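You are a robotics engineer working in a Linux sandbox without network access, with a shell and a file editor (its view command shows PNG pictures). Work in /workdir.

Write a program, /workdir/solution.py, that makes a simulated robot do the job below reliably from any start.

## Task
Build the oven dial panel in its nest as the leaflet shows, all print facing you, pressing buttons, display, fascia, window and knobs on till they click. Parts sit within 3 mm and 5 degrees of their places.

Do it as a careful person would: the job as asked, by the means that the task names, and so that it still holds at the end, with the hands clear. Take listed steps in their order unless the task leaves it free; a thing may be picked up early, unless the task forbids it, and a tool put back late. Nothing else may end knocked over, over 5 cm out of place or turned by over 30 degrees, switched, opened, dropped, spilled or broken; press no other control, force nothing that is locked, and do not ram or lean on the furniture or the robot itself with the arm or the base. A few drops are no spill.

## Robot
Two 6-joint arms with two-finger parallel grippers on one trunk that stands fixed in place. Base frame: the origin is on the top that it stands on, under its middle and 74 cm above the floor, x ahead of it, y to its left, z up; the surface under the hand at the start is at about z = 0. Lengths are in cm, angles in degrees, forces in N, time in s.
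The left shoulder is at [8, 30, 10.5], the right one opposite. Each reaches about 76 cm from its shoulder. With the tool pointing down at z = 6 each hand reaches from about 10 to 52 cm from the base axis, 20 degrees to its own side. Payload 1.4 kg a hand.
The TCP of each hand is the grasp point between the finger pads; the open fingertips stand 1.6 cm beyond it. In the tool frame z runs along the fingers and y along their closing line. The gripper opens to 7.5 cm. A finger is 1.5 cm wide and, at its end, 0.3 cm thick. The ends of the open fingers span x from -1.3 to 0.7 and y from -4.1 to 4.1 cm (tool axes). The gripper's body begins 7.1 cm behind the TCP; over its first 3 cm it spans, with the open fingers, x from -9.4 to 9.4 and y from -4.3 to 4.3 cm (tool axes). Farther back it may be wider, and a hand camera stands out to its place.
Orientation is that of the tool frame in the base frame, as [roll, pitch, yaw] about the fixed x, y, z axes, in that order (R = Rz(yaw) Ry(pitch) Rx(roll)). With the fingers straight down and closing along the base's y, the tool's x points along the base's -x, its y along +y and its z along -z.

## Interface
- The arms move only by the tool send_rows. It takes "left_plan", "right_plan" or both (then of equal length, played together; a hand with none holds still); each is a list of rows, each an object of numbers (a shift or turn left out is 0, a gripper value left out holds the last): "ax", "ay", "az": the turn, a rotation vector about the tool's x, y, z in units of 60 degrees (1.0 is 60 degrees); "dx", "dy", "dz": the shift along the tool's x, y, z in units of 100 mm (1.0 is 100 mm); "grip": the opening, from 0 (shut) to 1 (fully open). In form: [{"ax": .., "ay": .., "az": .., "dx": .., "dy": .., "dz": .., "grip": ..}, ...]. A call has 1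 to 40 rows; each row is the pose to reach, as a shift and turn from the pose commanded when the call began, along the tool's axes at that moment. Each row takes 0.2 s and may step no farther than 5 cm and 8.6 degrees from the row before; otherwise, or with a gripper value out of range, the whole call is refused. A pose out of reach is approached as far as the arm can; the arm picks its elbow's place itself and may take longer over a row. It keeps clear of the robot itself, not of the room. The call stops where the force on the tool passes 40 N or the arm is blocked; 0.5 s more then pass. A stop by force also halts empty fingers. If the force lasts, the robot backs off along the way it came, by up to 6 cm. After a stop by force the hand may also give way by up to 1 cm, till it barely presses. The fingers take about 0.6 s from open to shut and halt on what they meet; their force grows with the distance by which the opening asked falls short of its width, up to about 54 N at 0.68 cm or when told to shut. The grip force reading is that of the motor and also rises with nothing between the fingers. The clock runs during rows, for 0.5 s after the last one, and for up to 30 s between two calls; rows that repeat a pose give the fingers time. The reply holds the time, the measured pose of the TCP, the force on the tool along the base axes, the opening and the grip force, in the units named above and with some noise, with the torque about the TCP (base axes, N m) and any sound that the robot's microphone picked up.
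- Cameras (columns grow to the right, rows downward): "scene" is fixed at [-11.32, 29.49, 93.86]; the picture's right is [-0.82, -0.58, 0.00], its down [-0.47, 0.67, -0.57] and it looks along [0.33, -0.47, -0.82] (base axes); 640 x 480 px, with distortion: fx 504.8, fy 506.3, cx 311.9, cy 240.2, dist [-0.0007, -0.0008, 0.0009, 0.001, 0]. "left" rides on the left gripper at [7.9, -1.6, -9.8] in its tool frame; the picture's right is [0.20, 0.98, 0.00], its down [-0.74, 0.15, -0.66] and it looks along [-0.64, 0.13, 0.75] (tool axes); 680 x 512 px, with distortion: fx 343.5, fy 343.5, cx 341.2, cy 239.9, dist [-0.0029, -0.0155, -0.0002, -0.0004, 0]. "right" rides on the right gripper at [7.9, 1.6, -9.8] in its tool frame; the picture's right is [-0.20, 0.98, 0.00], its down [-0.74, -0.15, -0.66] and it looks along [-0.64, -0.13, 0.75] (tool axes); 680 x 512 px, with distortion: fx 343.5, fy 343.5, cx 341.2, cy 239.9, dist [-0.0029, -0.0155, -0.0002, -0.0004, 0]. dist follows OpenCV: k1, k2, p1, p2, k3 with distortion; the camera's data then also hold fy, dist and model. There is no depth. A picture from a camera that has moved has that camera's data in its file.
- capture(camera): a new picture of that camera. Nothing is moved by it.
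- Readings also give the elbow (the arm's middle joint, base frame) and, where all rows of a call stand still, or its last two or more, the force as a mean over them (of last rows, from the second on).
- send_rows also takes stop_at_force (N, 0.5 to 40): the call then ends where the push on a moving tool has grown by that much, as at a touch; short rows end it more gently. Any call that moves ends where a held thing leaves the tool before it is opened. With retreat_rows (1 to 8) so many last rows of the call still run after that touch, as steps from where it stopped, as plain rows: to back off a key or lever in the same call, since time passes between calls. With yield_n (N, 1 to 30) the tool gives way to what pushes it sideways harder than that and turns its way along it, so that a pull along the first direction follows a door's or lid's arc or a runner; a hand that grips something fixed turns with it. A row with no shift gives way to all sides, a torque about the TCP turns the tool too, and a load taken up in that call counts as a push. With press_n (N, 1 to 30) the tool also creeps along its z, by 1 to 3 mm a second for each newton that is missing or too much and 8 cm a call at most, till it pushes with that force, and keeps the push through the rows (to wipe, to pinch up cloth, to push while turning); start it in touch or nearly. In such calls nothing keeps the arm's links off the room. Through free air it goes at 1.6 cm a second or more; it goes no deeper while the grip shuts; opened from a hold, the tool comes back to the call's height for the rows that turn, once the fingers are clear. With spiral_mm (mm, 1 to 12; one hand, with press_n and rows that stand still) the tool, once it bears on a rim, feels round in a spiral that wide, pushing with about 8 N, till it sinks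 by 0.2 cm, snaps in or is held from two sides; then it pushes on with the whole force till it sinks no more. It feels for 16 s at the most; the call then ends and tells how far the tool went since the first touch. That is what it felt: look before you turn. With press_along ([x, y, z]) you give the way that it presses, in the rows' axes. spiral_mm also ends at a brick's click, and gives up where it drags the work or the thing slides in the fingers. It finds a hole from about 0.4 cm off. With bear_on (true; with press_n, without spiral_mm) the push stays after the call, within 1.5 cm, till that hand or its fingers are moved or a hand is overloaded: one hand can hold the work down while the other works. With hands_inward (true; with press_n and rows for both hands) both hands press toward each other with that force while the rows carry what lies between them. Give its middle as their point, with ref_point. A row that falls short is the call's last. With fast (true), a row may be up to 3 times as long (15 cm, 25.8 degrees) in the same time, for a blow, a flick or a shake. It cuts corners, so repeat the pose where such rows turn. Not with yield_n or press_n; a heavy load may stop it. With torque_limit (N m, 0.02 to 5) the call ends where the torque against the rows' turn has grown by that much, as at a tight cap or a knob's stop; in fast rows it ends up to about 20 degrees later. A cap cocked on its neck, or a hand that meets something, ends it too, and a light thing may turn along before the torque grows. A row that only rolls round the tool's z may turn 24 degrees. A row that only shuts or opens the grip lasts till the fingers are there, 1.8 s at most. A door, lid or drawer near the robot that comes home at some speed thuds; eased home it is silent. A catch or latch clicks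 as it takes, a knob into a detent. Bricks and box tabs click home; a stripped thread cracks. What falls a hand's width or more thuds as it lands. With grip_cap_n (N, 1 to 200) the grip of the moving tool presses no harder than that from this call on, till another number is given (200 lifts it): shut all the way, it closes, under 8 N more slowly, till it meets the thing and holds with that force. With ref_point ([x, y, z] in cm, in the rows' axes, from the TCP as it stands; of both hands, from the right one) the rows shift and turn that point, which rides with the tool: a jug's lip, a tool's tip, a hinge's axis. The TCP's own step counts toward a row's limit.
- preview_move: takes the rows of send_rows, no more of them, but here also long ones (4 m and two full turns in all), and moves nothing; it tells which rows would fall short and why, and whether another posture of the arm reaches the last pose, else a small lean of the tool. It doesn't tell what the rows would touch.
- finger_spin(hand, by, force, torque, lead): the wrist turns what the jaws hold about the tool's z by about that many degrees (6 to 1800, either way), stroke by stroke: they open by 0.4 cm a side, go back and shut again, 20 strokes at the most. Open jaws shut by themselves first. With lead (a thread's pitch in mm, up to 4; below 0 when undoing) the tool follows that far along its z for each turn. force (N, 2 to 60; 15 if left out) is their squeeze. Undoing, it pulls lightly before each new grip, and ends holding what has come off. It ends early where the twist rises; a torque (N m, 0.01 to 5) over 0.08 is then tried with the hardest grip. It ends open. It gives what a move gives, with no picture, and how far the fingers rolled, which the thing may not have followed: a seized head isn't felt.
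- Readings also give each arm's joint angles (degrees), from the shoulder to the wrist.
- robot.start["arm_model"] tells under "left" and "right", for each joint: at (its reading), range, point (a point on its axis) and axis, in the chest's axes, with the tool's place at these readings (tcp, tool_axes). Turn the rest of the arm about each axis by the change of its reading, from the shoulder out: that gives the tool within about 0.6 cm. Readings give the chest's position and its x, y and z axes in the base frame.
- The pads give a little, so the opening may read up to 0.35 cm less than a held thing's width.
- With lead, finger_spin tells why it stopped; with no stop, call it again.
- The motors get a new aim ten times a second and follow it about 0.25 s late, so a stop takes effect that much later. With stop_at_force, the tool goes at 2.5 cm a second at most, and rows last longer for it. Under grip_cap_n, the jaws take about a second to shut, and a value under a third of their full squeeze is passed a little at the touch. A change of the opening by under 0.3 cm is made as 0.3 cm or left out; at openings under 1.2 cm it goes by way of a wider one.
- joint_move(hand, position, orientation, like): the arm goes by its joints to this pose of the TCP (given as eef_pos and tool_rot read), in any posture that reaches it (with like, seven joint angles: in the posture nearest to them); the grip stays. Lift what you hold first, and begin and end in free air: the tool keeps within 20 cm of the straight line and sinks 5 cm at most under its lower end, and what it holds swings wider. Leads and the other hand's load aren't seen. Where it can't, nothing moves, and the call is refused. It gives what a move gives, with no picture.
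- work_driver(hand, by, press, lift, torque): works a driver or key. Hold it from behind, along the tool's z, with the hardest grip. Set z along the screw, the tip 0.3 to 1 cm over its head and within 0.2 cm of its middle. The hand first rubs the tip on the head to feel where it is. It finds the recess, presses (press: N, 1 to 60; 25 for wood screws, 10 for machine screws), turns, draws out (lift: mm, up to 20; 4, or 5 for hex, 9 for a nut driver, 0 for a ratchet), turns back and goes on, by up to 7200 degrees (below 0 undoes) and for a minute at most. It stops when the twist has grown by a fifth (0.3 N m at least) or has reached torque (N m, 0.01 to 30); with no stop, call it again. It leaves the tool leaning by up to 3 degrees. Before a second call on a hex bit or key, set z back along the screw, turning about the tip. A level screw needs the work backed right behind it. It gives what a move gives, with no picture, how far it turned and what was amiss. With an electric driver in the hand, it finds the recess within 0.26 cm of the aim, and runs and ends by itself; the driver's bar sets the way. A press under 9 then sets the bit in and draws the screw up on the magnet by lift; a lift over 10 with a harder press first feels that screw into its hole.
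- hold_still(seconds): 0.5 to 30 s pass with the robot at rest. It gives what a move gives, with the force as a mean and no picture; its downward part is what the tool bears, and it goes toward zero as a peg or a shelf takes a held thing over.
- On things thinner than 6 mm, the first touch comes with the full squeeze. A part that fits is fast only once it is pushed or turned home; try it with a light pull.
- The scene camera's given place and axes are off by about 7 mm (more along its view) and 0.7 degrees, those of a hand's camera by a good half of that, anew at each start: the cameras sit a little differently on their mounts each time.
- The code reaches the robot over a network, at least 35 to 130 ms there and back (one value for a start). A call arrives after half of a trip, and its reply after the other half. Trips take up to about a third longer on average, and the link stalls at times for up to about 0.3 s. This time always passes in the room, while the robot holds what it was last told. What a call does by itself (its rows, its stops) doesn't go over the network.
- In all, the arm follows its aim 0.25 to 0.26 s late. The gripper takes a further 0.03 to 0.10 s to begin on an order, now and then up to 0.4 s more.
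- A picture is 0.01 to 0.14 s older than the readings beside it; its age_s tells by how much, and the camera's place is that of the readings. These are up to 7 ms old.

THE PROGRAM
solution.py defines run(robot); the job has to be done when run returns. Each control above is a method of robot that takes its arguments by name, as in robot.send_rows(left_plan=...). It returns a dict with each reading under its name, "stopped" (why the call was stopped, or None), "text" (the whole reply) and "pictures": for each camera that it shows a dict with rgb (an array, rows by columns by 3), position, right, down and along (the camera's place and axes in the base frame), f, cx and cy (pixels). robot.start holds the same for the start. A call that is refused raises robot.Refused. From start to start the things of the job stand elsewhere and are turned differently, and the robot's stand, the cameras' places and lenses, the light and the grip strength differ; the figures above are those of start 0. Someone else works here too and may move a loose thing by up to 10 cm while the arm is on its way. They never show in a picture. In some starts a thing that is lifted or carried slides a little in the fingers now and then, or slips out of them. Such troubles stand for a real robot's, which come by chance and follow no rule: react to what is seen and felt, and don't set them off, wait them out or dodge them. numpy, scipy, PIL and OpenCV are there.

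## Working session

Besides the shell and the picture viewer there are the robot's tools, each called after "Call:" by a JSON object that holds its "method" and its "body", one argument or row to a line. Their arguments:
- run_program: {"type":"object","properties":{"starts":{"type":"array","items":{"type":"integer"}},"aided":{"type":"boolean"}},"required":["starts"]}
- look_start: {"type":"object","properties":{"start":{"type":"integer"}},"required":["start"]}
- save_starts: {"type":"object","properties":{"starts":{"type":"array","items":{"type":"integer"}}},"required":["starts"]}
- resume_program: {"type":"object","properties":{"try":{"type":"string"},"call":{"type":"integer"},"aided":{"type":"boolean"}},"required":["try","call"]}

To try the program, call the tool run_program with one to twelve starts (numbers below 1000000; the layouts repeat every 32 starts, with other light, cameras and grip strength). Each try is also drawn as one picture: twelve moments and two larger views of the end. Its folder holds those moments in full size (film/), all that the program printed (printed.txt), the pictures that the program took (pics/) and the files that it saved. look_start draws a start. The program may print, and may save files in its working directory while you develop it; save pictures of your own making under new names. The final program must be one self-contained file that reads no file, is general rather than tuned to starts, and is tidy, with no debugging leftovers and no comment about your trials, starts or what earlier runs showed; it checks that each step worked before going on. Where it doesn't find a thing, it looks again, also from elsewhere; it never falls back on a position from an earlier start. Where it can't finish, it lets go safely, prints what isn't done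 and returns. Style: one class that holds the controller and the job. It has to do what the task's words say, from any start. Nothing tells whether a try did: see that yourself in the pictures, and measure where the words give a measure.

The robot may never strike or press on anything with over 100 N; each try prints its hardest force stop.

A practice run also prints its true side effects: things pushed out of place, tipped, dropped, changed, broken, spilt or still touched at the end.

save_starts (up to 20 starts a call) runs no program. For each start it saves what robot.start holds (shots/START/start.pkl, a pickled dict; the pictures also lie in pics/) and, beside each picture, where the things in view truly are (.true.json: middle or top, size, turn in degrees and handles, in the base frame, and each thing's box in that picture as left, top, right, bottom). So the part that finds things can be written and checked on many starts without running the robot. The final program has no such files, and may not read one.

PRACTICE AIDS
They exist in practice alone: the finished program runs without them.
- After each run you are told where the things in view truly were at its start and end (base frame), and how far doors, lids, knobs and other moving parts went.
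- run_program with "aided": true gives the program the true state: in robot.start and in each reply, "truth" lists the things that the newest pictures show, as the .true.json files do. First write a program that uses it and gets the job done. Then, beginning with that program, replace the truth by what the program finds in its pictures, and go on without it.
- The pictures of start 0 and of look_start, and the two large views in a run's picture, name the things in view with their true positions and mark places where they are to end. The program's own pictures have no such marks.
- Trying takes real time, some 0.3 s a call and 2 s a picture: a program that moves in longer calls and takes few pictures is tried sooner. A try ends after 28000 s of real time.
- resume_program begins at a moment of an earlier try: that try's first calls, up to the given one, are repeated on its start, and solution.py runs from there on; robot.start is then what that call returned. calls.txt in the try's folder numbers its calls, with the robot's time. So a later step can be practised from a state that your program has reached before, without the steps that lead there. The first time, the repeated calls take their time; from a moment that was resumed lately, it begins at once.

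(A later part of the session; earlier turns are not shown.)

```bash
cd /workdir && ls && cat build.sh && wc -l src/*.py dev/*.py
```

```text
build.sh
dev
pics
runs
shots
solution.py
src
src_old
src_v1
start0
view
#!/bin/sh
# build.sh [final]
cd /workdir; if [ "$1" = final ]; then cat src/*.py > solution.py; else cat src/*.py dev/hooks.py $1 > solution.py; fi; python -c "import ast;ast.parse(open('/workdir/solution.py').read())"; wc -l solution.py
   131 src/a_geo.py
   131 src/b_shapes.py
   167 src/c_parts.py
   225 src/d_vision.py
   245 src/e_map.py
   178 src/f_move.py
   159 src/g_plan.py
   170 src/h_job.py
    83 dev/core.py
    21 dev/data.py
    20 dev/e1.py
    35 dev/e2.py
    37 dev/e3.py
    37 dev/e4.py
    47 dev/e5.py
    32 dev/e6.py
    79 dev/hooks.py
    17 dev/kin.py
    14 dev/ml.py
    14 dev/mm.py
    12 dev/mont.py
    22 dev/ortho0.py
    81 dev/pm.py
    22 dev/rv.py
    24 dev/sv.py
    22 dev/t.py
     7 dev/t_a.py
    17 dev/t_board.py
    22 dev/t_c2.py
    13 dev/t_c3.py
    32 dev/t_ctl.py
    12 dev/t_ctl2.py
     4 dev/t_ctl3.py
    19 dev/t_det.py
    36 dev/t_err.py
    35 dev/t_fing.py
    16 dev/t_m.py
    24 dev/t_nest.py
    22 dev/t_ortho.py
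    16 dev/t_plate.py
    13 dev/t_v.py
    76 dev/xlib.py
  2389 total
```

```bash
cd /workdir && cat src/a_*.py src/b_*.py src/c_*.py
```

```text
"""Builds the oven dial panel in its nest.

Lengths are in cm and angles in degrees. Poses are 4 x 4 matrices.
"""
from itertools import islice, product
from types import SimpleNamespace as Record

import cv2
import numpy as np
from scipy.linalg import block_diag
from scipy.spatial.transform import Rotation

# ---------------------------------------------------------------- geometry

X, Y, Z = np.eye(3)


def shift(x=0.0, y=0.0, z=0.0):
    pose = np.eye(4)
    pose[:3, 3] = x, y, z
    return pose


def turn(axis, degrees):
    pose = np.eye(4)
    pose[:3, :3] = cv2.Rodrigues(np.radians(degrees) * np.asarray(axis, float))[0]
    return pose


def inverse(pose):
    result = np.eye(4)
    result[:3, :3] = pose[:3, :3].T
    result[:3, 3] = -pose[:3, :3].T @ pose[:3, 3]
    return result


def apply(pose, points):
    return np.asarray(points, float) @ pose[:3, :3].T + pose[:3, 3]


def to_pose(twist):
    """Pose from a shift (cm) and a rotation vector (degrees)."""
    return shift(*twist[:3]) @ turn(twist[3:], 1.0)


def to_twist(pose):
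    return np.append(pose[:3, 3], Rotation.from_matrix(pose[:3, :3]).as_rotvec(degrees=True))


def adjoint(pose):
    """Maps a small twist in the pose's own frame to the outer frame."""
    rot, (x, y, z) = pose[:3, :3], np.radians(pose[:3, 3])
    result = np.zeros((6, 6))
    result[:3, :3] = result[3:, 3:] = rot
    result[:3, 3:] = np.array([[0, -z, y], [z, 0, -x], [-y, x, 0]]) @ rot
    return result


def spread(*sigmas):
    return np.diag(np.square(sigmas))


def yaw_of(pose):
    return np.degrees(np.arctan2(pose[1, 0], pose[0, 0]))


def lean_of(pose):
    return np.degrees(np.arccos(np.clip(pose[2, 2], -1, 1)))


def unit(vectors):
    return vectors / (np.linalg.norm(vectors, axis=-1, keepdims=True) + 1e-9)


# ---------------------------------------------------------------- the arms

SHOULDER = {"left": np.array([6.0, 30.0, 10.5]), "right": np.array([6.0, -30.0, 10.5])}
JOINT_LOW = np.array([-140.0, -88.0, 2.0, -88.0, -88.0, -118.0])
JOINT_HIGH = np.array([140.0, 118.0, 175.0, 88.0, 88.0, 118.0])
UPPER_ARM, FOREARM, WRIST = 26.4, (24.5, 0.0, 6.0), 7.4
TOOL = (4.4, 0.0, 16.63)
DOWN = turn(Y, 180)


def joint_frames(hand, q):
    """The frames of the six joints and, last, of the tool."""
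    links = (turn(Z, q[0]), shift(x=2) @ turn(Y, q[1]), shift(z=UPPER_ARM) @ turn(Y, q[2] - 90),
             shift(*FOREARM) @ turn(Y, q[3] - 90), shift(z=-WRIST) @ turn(X, q[4]), turn(Z, q[5]),
             DOWN @ shift(*TOOL))
    frames = [shift(*SHOULDER[hand])]
    for link in links:
        frames.append(frames[-1] @ link)
    return frames[1:]


def tool_pose(hand, q):
    return joint_frames(hand, q)[-1]


def joint_twists(frames):
    """How a degree of each joint moves the tool, as twists in the base frame."""
    return np.column_stack([adjoint(frame)[:, axis] for frame, axis in zip(frames, (5, 4, 4, 4, 3, 5))])


def joints_for(hand, pose):
    """Joint angles that give the tool this pose, or None beyond the arm's length."""
    wrist = apply(pose, np.negative(TOOL)) - SHOULDER[hand]
    azimuth = np.degrees(np.arctan2(wrist[1], wrist[0]))
    pitch, side, roll = Rotation.from_matrix((turn(Z, -azimuth) @ pose @ DOWN)[:3, :3]).as_euler("YXZ")
    out, up = np.hypot(*wrist[:2]) - 2 + WRIST * np.sin(pitch), wrist[2] + WRIST * np.cos(pitch)
    forearm = np.linalg.norm(FOREARM)
    cosine = (out ** 2 + up ** 2 - UPPER_ARM ** 2 - forearm ** 2) / (2 * UPPER_ARM * forearm)
    if abs(cosine) > 1:
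        return None
    bend = np.arccos(cosine)
    shoulder = np.arctan2(out, up) - np.arctan2(forearm * np.sin(bend), UPPER_ARM + forearm * cosine)
    elbow = bend + np.arctan2(FOREARM[2], FOREARM[0])
    return np.append(azimuth, np.degrees([shoulder, elbow, pitch + np.pi - shoulder - elbow, side, roll]))


def read_tool(reply, hand):
    pose = shift(*reply[hand + "_eef_pos"])
    pose[:3, :3] = Rotation.from_euler("xyz", reply[hand + "_tool_rot"], degrees=True).as_matrix()
    return pose


def read_camera(picture):
    pose = shift(*picture["position"])
    pose[:3, :3] = Rotation.from_matrix(np.transpose([picture[k] for k in ("right", "down", "along")])).as_matrix()
    return pose


# ---------------------------------------------------------------- shapes
# A shape is a set of sample points on the edges of convex solids and printed marks. Each sample
# knows the two faces that meet there: their normals, their colours and the way out of each.

ANY = (np.nan,) * 3
TABLE, BLUE, GREEN = (112, 158, 192), (48, 78, 140), (36, 92, 70)
BLACK, DARK, GREY, LIGHT = (32, 34, 37), (68, 70, 73), (132, 137, 140), (175, 180, 180)
WHITE, GOLD, BRASS, RED = (205, 212, 208), (165, 145, 70), (90, 65, 15), (165, 48, 44)


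def rectangle(x, y, length, width):
    return np.array([x, y]) + np.array([[-1, -1], [1, -1], [1, 1], [-1, 1]]) * [length / 2, width / 2]


def circle(x, y, diameter, corners=24):
    angle = np.arange(corners) * 2 * np.pi / corners
    return np.array([x, y]) + np.column_stack([np.cos(angle), np.sin(angle)]) * diameter / 2


def rounded(length, width, radius):
    return np.vstack([circle(x, y, 2 * radius, 12)[np.arange(3 * k + 6, 3 * k + 10) % 12]
                      for k, (x, y) in enumerate(rectangle(0, 0, length - 2 * radius, width - 2 * radius))])


def edge(start, end, normals, insides, colours, behind, crease=True, spacing=0.25):
    """Samples of the edge between two faces; `insides` holds a point of each face."""
    start, end = np.asarray(start, float), np.asarray(end, float)
    length, along = np.linalg.norm(end - start), unit(end - start)
    count = max(1, int(length / spacing + 0.1337))
    outs = unit(np.cross(along, normals))
    outs *= np.sign(np.sum(outs * (start - np.asarray(insides)), axis=1, keepdims=True))
    rest = np.concatenate([along, *normals, *outs, *colours, behind, [crease]])
    points = start + np.outer((np.arange(count) + 0.5) / count, end - start)
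    return np.hstack([points, np.tile(rest, (count, 1))])


def mark(outline, z, colour, behind):
    """A flat, convex patch that faces up."""
    ring = np.column_stack([outline, np.full(len(outline), z)])
    edges = [edge(a, b, [Z, -Z], [ring.mean(0)] * 2, [colour, colour], behind)
             for a, b in zip(ring, np.roll(ring, -1, 0))]
    return Record(edges=np.vstack(edges), solids=[])


def solid(tiers, colour, side=None, behind=ANY, show="top sides foot"):
    """A convex solid through (outline, height) tiers, from the foot up; `show` names its usable edges."""
    rings = np.array([np.column_stack([outline, np.full(len(outline), z)]) for outline, z in tiers])
    onward, count = np.roll(rings, -1, 1), rings.shape[1]
    walls = unit(np.cross(onward[:-1] - rings[:-1], rings[1:] - rings[:-1]))
    normals = np.concatenate([np.tile(-Z, (1, count, 1)), walls, np.tile(Z, (1, count, 1))])
    middles = np.concatenate([np.tile(rings[0].mean(0), (1, count, 1)),
                              (rings[:-1] + onward[:-1] + rings[1:] + onward[1:]) / 4,
                              np.tile(rings[-1].mean(0), (1, count, 1))])
    crease, side = side is not None, colour if side is None else side
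    edges = [np.zeros((0, 28))]
    for k, i in product(range(len(rings)), range(count)):
        top = k == len(rings) - 1
        if ("top" if k else "foot") in show:
            edges.append(edge(rings[k, i], onward[k, i], normals[[k + 1, k], i], middles[[k + 1, k], i],
                              [colour if top else side, side], behind, crease and top))
        if k and "sides" in show:
            edges.append(edge(rings[k - 1, i], rings[k, i], normals[k, [i - 1, i]], middles[k, [i - 1, i]],
                              [side, side], behind, False, 0.2))
    planes = np.dstack([normals, np.sum(normals * middles, axis=2)]).reshape(-1, 4)
    return Record(edges=np.vstack(edges), solids=[planes[count - 1:1 - count]])


def block(outline, foot, top, *looks, **more):
    return solid([(outline, foot), (outline, top)], *looks, **more)


def bulk(x, y, length, width, foot, top):
    """A box that is in the way but shows no edges."""
    return block(rectangle(x, y, length, width), foot, top, ANY, show="")


def hollow(shape):
    """The same edges, hiding nothing."""
    return Record(edges=shape.edges, solids=[])


def plain(shape):
    """The same solids, showing no edges."""
    return Record(edges=shape.edges[:0], solids=shape.solids)


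def joined(shapes):
    return Record(edges=np.vstack([s.edges for s in shapes]), solids=[p for s in shapes for p in s.solids])


def moved(shape, pose):
    edges, rot = shape.edges.copy(), pose[:3, :3]
    edges[:, :18] = (edges[:, :18].reshape(-1, 3) @ rot.T).reshape(-1, 18)
    edges[:, :3] += pose[:3, 3]
    solids = [np.column_stack([p[:, :3] @ rot.T, p[:, 3] + p[:, :3] @ rot.T @ pose[:3, 3]])
              for p in shape.solids]
    return Record(edges=edges, solids=solids)


def hidden(points, eye, solids):
    """Which points some solid hides from the eye."""
    rays = eye - points
    points = points + 0.04 * unit(rays)
    result = np.zeros(len(points), bool)
    for planes in solids:
        speed, room = rays @ planes[:, :3].T, planes[:, 3] - 0.02 - points @ planes[:, :3].T
        when = room / np.where(speed == 0, 1e-9, speed)
        enter, leave = np.where(speed < 0, when, 0).max(1), np.where(speed >= 0, when, 1).min(1)
        result |= np.maximum(enter, 0) < leave
    return result


def visible_edges(shape, eye):
    """The samples that the eye sees, with the way across each and the colours on its two sides."""
    edges = shape.edges
    rays = eye - edges[:, :3]
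    first, second = np.sum(rays * edges[:, 6:9], 1) > 0, np.sum(rays * edges[:, 9:12], 1) > 0
    index = np.flatnonzero((first != second) | (first & (edges[:, 27] > 0)))
    index = index[~hidden(edges[index, :3], eye, shape.solids)]
    edges, first, both = edges[index], first[index, None], (first & second)[index, None]
    return Record(index=index, points=edges[:, :3], along=edges[:, 3:6],
                  across=np.where(first, edges[:, 12:15], edges[:, 15:18]),
                  inner=np.where(first, edges[:, 18:21], edges[:, 21:24]),
                  outer=np.where(both, edges[:, 21:24], edges[:, 24:27]))


def distances(points, solids):
    """How far each point lies outside the nearest solid, at least."""
    planes, starts = np.vstack(solids), np.cumsum([0] + [len(planes) for planes in solids[:-1]])
    return np.maximum.reduceat(points @ planes[:, :3].T - planes[:, 3], starts, axis=-1).min(-1)


# ---------------------------------------------------------------- the things of the job
# In its own frame a thing's x runs along its length and its print reads from -y.

BUTTON_COLOURS = {"red": RED, "orange": (190, 110, 40), "yellow": (200, 184, 52), "white": WHITE,
                  "blue": (52, 92, 172), "green": (45, 135, 70)}
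SWITCHES = (-7.7, -5.9, -4.1, 4.1, 5.9, 7.7)
POSTS = tuple(product((-10.0, 10.0), (1.4, -1.4)))
SHAFTS = (-10.6, 10.6)
KEY = (-6.0, 0.8)


def nest_shape():
    guides = [(x, 0, 1.2, 3.6) for x in (-13.6, 13.6)]
    guides += [(x, y, 2.4, 1.2) for x, y in product((-10.75, 10.75), (-3.53, 3.53))]
    return joined([block(rectangle(0, 0, 29.6, 9.4), -0.8, 0, LIGHT, None, TABLE),
                   mark(rectangle(0, -4.06, 9, 1.26), 0, ANY, ANY),
                   block(circle(*KEY, 0.78, 12), 0, 0.5, RED, None, LIGHT, "sides foot"),
                   *(mark(circle(x, y, 0.85, 12), 0.1, ANY, ANY) for x, y in rectangle(0, 0, 27.8, 7.56)),
                   *(solid([(rectangle(x, y, a, b), 0), (rectangle(x, y, a, b), 0.35),
                            (rectangle(x, y, a - 0.5, b - 0.5), 0.6)], ANY) for x, y, a, b in guides)])


def plate_shape():
    return joined([hollow(block(rectangle(0, 0, 26, 5.8), 0, 0.8, GREY, None, TABLE)), bulk(0, 0, 25.9, 5.7, 0, 0.25),
                   *(bulk(0, y, 24, 0.12, 0, 1.15) for y in (-2.55, 2.55)),
                   *(bulk(x, 0, 0.12, 3.9, 0, 1.15) for x in (-12.64, 12.64)),
                   mark(circle(*KEY, 1.81), 0.3, RED, GREY), mark(circle(*KEY, 0.96, 12), 0.3, GREY, RED),
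                   *(block(circle(x, y, 0.4, 8), 0.3, 1.2, DARK, None, GREY, "sides foot") for x, y in POSTS),
                   *(bulk(x, y, 0.25, 0.25, 0.3, 2.8) for x, y in POSTS)])


def board_shape():
    pieces = [block(rectangle(0, 0, 24.8, 4.62), -0.17, 0, GREEN, (110, 130, 110)),
              block(rectangle(0, 0.4, 3.8, 0.9), 0, 0.58, BLACK, None, GREEN)]
    for x, y in POSTS:
        pieces += [mark(circle(x, y, 0.85, 12), 0, GOLD, GREEN), mark(circle(x, y, 0.5, 8), 0, BLACK, GOLD)]
    for x in SHAFTS:
        pieces += [block(rectangle(x, 0, 1.4, 1.4), 0, 0.8, LIGHT, None, GREEN, "top"),
                   block(circle(x, 0, 0.88, 12), 0.8, 1.8, ANY, show="sides"),
                   block(circle(x, 0, 0.6, 12), 1.8, 2.6, ANY, show="sides"), bulk(x, 0, 0.3, 0.3, 2.6, 3.1)]
    for x, colour in zip(SWITCHES, BUTTON_COLOURS.values()):
        pieces += [mark(rectangle(x, -1.15, 1.22, 0.47), 0, colour, GREEN),
                   block(rectangle(x, 0, 1.2, 1.2), 0, 0.4, BLACK, None, GREEN), bulk(x, 0, 0.3, 0.3, 0.4, 1.1)]
    return joined(pieces)


def fascia_shape():
    return joined([block(rectangle(0, 0, 26, 5.8), -3.3, 0, BLACK), mark(rectangle(0, 0, 5.2, 2.4), 0, ANY, ANY),
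                   mark(rectangle(0, 2.09, 16.9, 0.12), 0, WHITE, BLACK),
                   *(mark(circle(x, 0, 1.09, 12), 0, ANY, TABLE) for x in SHAFTS),
                   *(mark(circle(x, 0, 1.55, 20), 0, ANY, TABLE) for x in SWITCHES)])


def display_shape():
    return joined([block(rectangle(0, 0, 5.0, 2.2), -0.89, 0, WHITE, show="sides foot"),
                   mark(rectangle(0, 0, 4.84, 2.05), 0, BLACK, WHITE),
                   mark(rectangle(0, 0.2, 3.85, 1.25), 0, WHITE, BLACK),
                   *(mark(circle(x, y, 0.33, 6), 0, BLACK, WHITE)
                     for x, y in product((-1.56, -0.695, 0.695, 1.56), (0.44, -0.03)))])


def window_shape():
    return joined([block(rectangle(0, 0, 5.8, 3.0), -0.55, 0, LIGHT, DARK, show="top"),
                   mark(rectangle(0, 0, 4.67, 1.87), 0, BLACK, LIGHT)])


def button_shape(colour):
    return block(circle(0, 0, 1.4, 28), -1.8, -0.05, colour)


def spacer_shape():
    return joined([block(circle(0, 0, 1.2, 24), -1.8, 0, GOLD, BRASS),
                   mark(circle(0, 0, 0.5, 12), -0.05, BLACK, GOLD)])


def knob_shape():
    return joined([block(circle(0, 0, 2.8), -1.8, -0.05, BLACK), mark(circle(0, 0, 2.42), 0, LIGHT, BLACK)])


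def tray_shape():
    tiers = [(rounded(26.8, 12.27, 0.77), -0.4), (rounded(27, 12.5, 0.77), 0.7)]
    return joined([hollow(solid(tiers, DARK, None, TABLE, "top foot")), bulk(0, 0, 26, 11.5, -0.4, 0),
                   *(bulk(0, y, 26, 0.3, 0, 0.65) for y in (-5.95, 5.95)),
                   *(bulk(x, 0, 0.3, 11.5, 0, 0.65) for x in (-13.2, 13.2))])


def rest_shape():
    return joined([block(rectangle(0, 0, 22, 12.4), -0.3, 0, BLUE, None, TABLE),
                   *(bulk(x, -3, 0.8, 5.6, 0, 1.1) for x in (-6, 6)),
                   *(bulk(x, 3.8, 5.8, 3.2, 0, 0.6) for x in (-4.5, 4.5))])


def finger_shape(opening):
    """The outline that the open fingers show to the hand's camera, in the tool's frame."""
    corners = np.array([[0.666, 2.387, -5.158], [0.667, 0.756, -1.253], [0.651, 0.379, 0.939], [0.333, 0.031, 1.606],
                        [-0.737, -0.038, 1.182], [-5.124, 0.239, -3.679], [0.696, 0.01, 1.366], [0.696, 0.13, 1.366]])
    edges = []
    for side, (i, count) in product((1, -1), ((0, 30), (1, 16), (3, 6), (4, 40), (6, 4))):
        start, end, inside = (np.array([*corners[i:i + 2], (-0.5, 0.6, -4)]) + [0, opening / 2, 0]) * [1, side, 1]
        start, end = start + (end - start) * 0.08, end + (start - end) * 0.08
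        normal = unit(np.cross(end - start, inside - start))
        edges.append(edge(start, end, [normal, -normal], [inside] * 2, [BLACK] * 2, GREY,
                          spacing=np.linalg.norm(end - start) / count))
    return Record(edges=np.vstack(edges), solids=[])


def grips(width, depth, yaws=(0, 180), at=(0.0, 0.0, 0.0), cost=0.0, tilts=(0, 15, -15, 30, -30, 42)):
    """Ways to hold a thing with the fingertips `depth` below the point `at`, tilted about their closing line."""
    return [Record(pose=shift(*at) @ shift(z=0.45 - depth) @ turn(Z, yaw) @ turn(Y, -tilt) @ DOWN @ shift(z=-1.15),
                   width=width, tilt=abs(tilt), cost=cost + (tilt / 20) ** 2) for yaw, tilt in product(yaws, tilts)]


def kind(shape, length, width, low, high, colours, **more):
    """What is known of a kind of thing.

    `low` and `high` bound it along its z; `colours` fill its outline at the z of `face`, but for a `core`.
    A keyed thing has a right way round. It lies `raised` above the table (mean and deviation), perhaps on
    the things named in `lies_on`, and `leans` by about that much round its x and y, unless it lies `flat`.
    A part meets the panel `entry` above its seat. One that `clicks` is pressed with the fingers `span` apart.
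    """
    facts = dict(shape=shape, length=length, width=width, low=low, high=high, colours=colours, core=None, count=1,
                 face=0.0, round=length == width, keyed=False, raised=(0.0, 0.02), leans=(0.1, 0.05), flat=True,
                 lies_on=(), grips=[], entry=0.0, clicks=False, span=0.0, opening=None, stances=[shift(z=-low)])
    return Record(**{**facts, **more})


def small(shape, width, colours, **more):
    return kind(shape, width, width, -1.8, 0.0, colours, raised=(0.3, 0.25), leans=(3.0, 3.0),
                lies_on=("tray", "rest"), grips=grips(width, 1.1, yaws=(0,)), **more)


GROUND = ("nest", "tray", "rest")
SOCKET = (0.0, 0.4, 0.58)
KINDS = {
    "nest": kind(nest_shape(), 29.6, 9.4, -0.8, 0.6, [LIGHT, WHITE], keyed=True),
    "leaflet": kind(bulk(0, 0, 42, 29.7, -14, 0), 42.0, 29.7, -14.0, 0.0, [LIGHT, (215, 215, 205), (150, 152, 145)]),
    "tray": kind(tray_shape(), 27.0, 12.5, -0.4, 0.7, [DARK], face=0.3),
    "rest": kind(rest_shape(), 22.0, 12.4, -0.3, 1.1, [BLUE], keyed=True),
    "plate": kind(plate_shape(), 26.0, 5.8, 0.0, 2.8, [GREY], keyed=True, face=0.5, raised=(0.0, 0.3),
                  leans=(2.0, 1.0), entry=1.0,
                  grips=[g for x in (0, -4, 4) for g in grips(5.8, 0.0, at=(x, 0, 0.2), cost=abs(x) / 3)]),
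    "fascia": kind(fascia_shape(), 26.0, 5.8, -3.3, 0.0, [BLACK, (45, 50, 55)], keyed=True, face=-1.5,
                   raised=(0.0, 0.3), leans=(2.0, 1.0), entry=1.6, clicks=True, span=4.1, opening=(5.0, 2.2),
                   grips=[g for x in (0, -4, 4) for g in grips(5.8, 1.9, at=(x, 0, 0), cost=abs(x) / 2)]),
    "board": kind(board_shape(), 24.8, 4.6, -0.16, 3.2, [GREEN, (70, 112, 95)], keyed=True, raised=(0.9, 0.8),
                  leans=(7.0, 3.0), flat=False, lies_on=GROUND + ("plate", "fascia"), entry=0.7,
                  grips=grips(3.8, 0.5, (90, 270), SOCKET) + grips(0.9, 0.5, (0, 180), SOCKET, 1.0)),
    "window": kind(window_shape(), 5.8, 3.0, -0.9, 0.0, [GREY, LIGHT], core=(4.67, 1.87, [BLACK, (35, 42, 60)]),
                   raised=(0.8, 0.5), leans=(3.0, 2.0), lies_on=GROUND, entry=0.4, clicks=True,
                   grips=grips(3.0, 0.45, yaws=(0,)) + grips(5.8, 0.45, yaws=(90,), cost=1.0)),
    "display": kind(display_shape(), 5.0, 2.2, -1.4, 0.0, [BLACK, DARK], core=(3.85, 1.25, [DARK, GREY, LIGHT]),
                    keyed=True, raised=(0.1, 0.5), leans=(20.0, 6.0), flat=False, lies_on=GROUND, entry=0.55,
                    clicks=True, grips=grips(2.2, 0.65) + grips(5.0, 0.7, (90, 270), cost=0.5)),
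    **{name: small(button_shape(colour), 1.4, [colour, np.multiply(colour, 0.8 if colour is WHITE else 0.55)],
                   face=-0.7, entry=0.7, clicks=True) for name, colour in BUTTON_COLOURS.items()},
    "knob": small(knob_shape(), 2.8, [LIGHT, WHITE], count=2, entry=1.2, clicks=True),
    "spacer": small(spacer_shape(), 1.2, [GOLD, BRASS], count=4, face=-0.6, entry=2.5),
}

# The leaflet's steps: each part, what it sits on, and its seat in the frame of that.
STEPS = [Record(name=name, base=base, seat=shift(*at)) for name, base, at in (
    ("plate", "nest", (0, 0, 0)), *(("spacer", "nest", (x, y, 2.1)) for x, y in POSTS), ("board", "nest", (0, 0, 2.26)),
    *((name, "board", (x, 0, 2.22)) for name, x in zip(BUTTON_COLOURS, SWITCHES)), ("display", "board", (0, 0, 1.45)),
    ("fascia", "nest", (0, 0, 4.1)), ("window", "nest", (0, 0, 4.75)),
    *(("knob", "board", (x, 0, 3.74)) for x in SHAFTS))]
```

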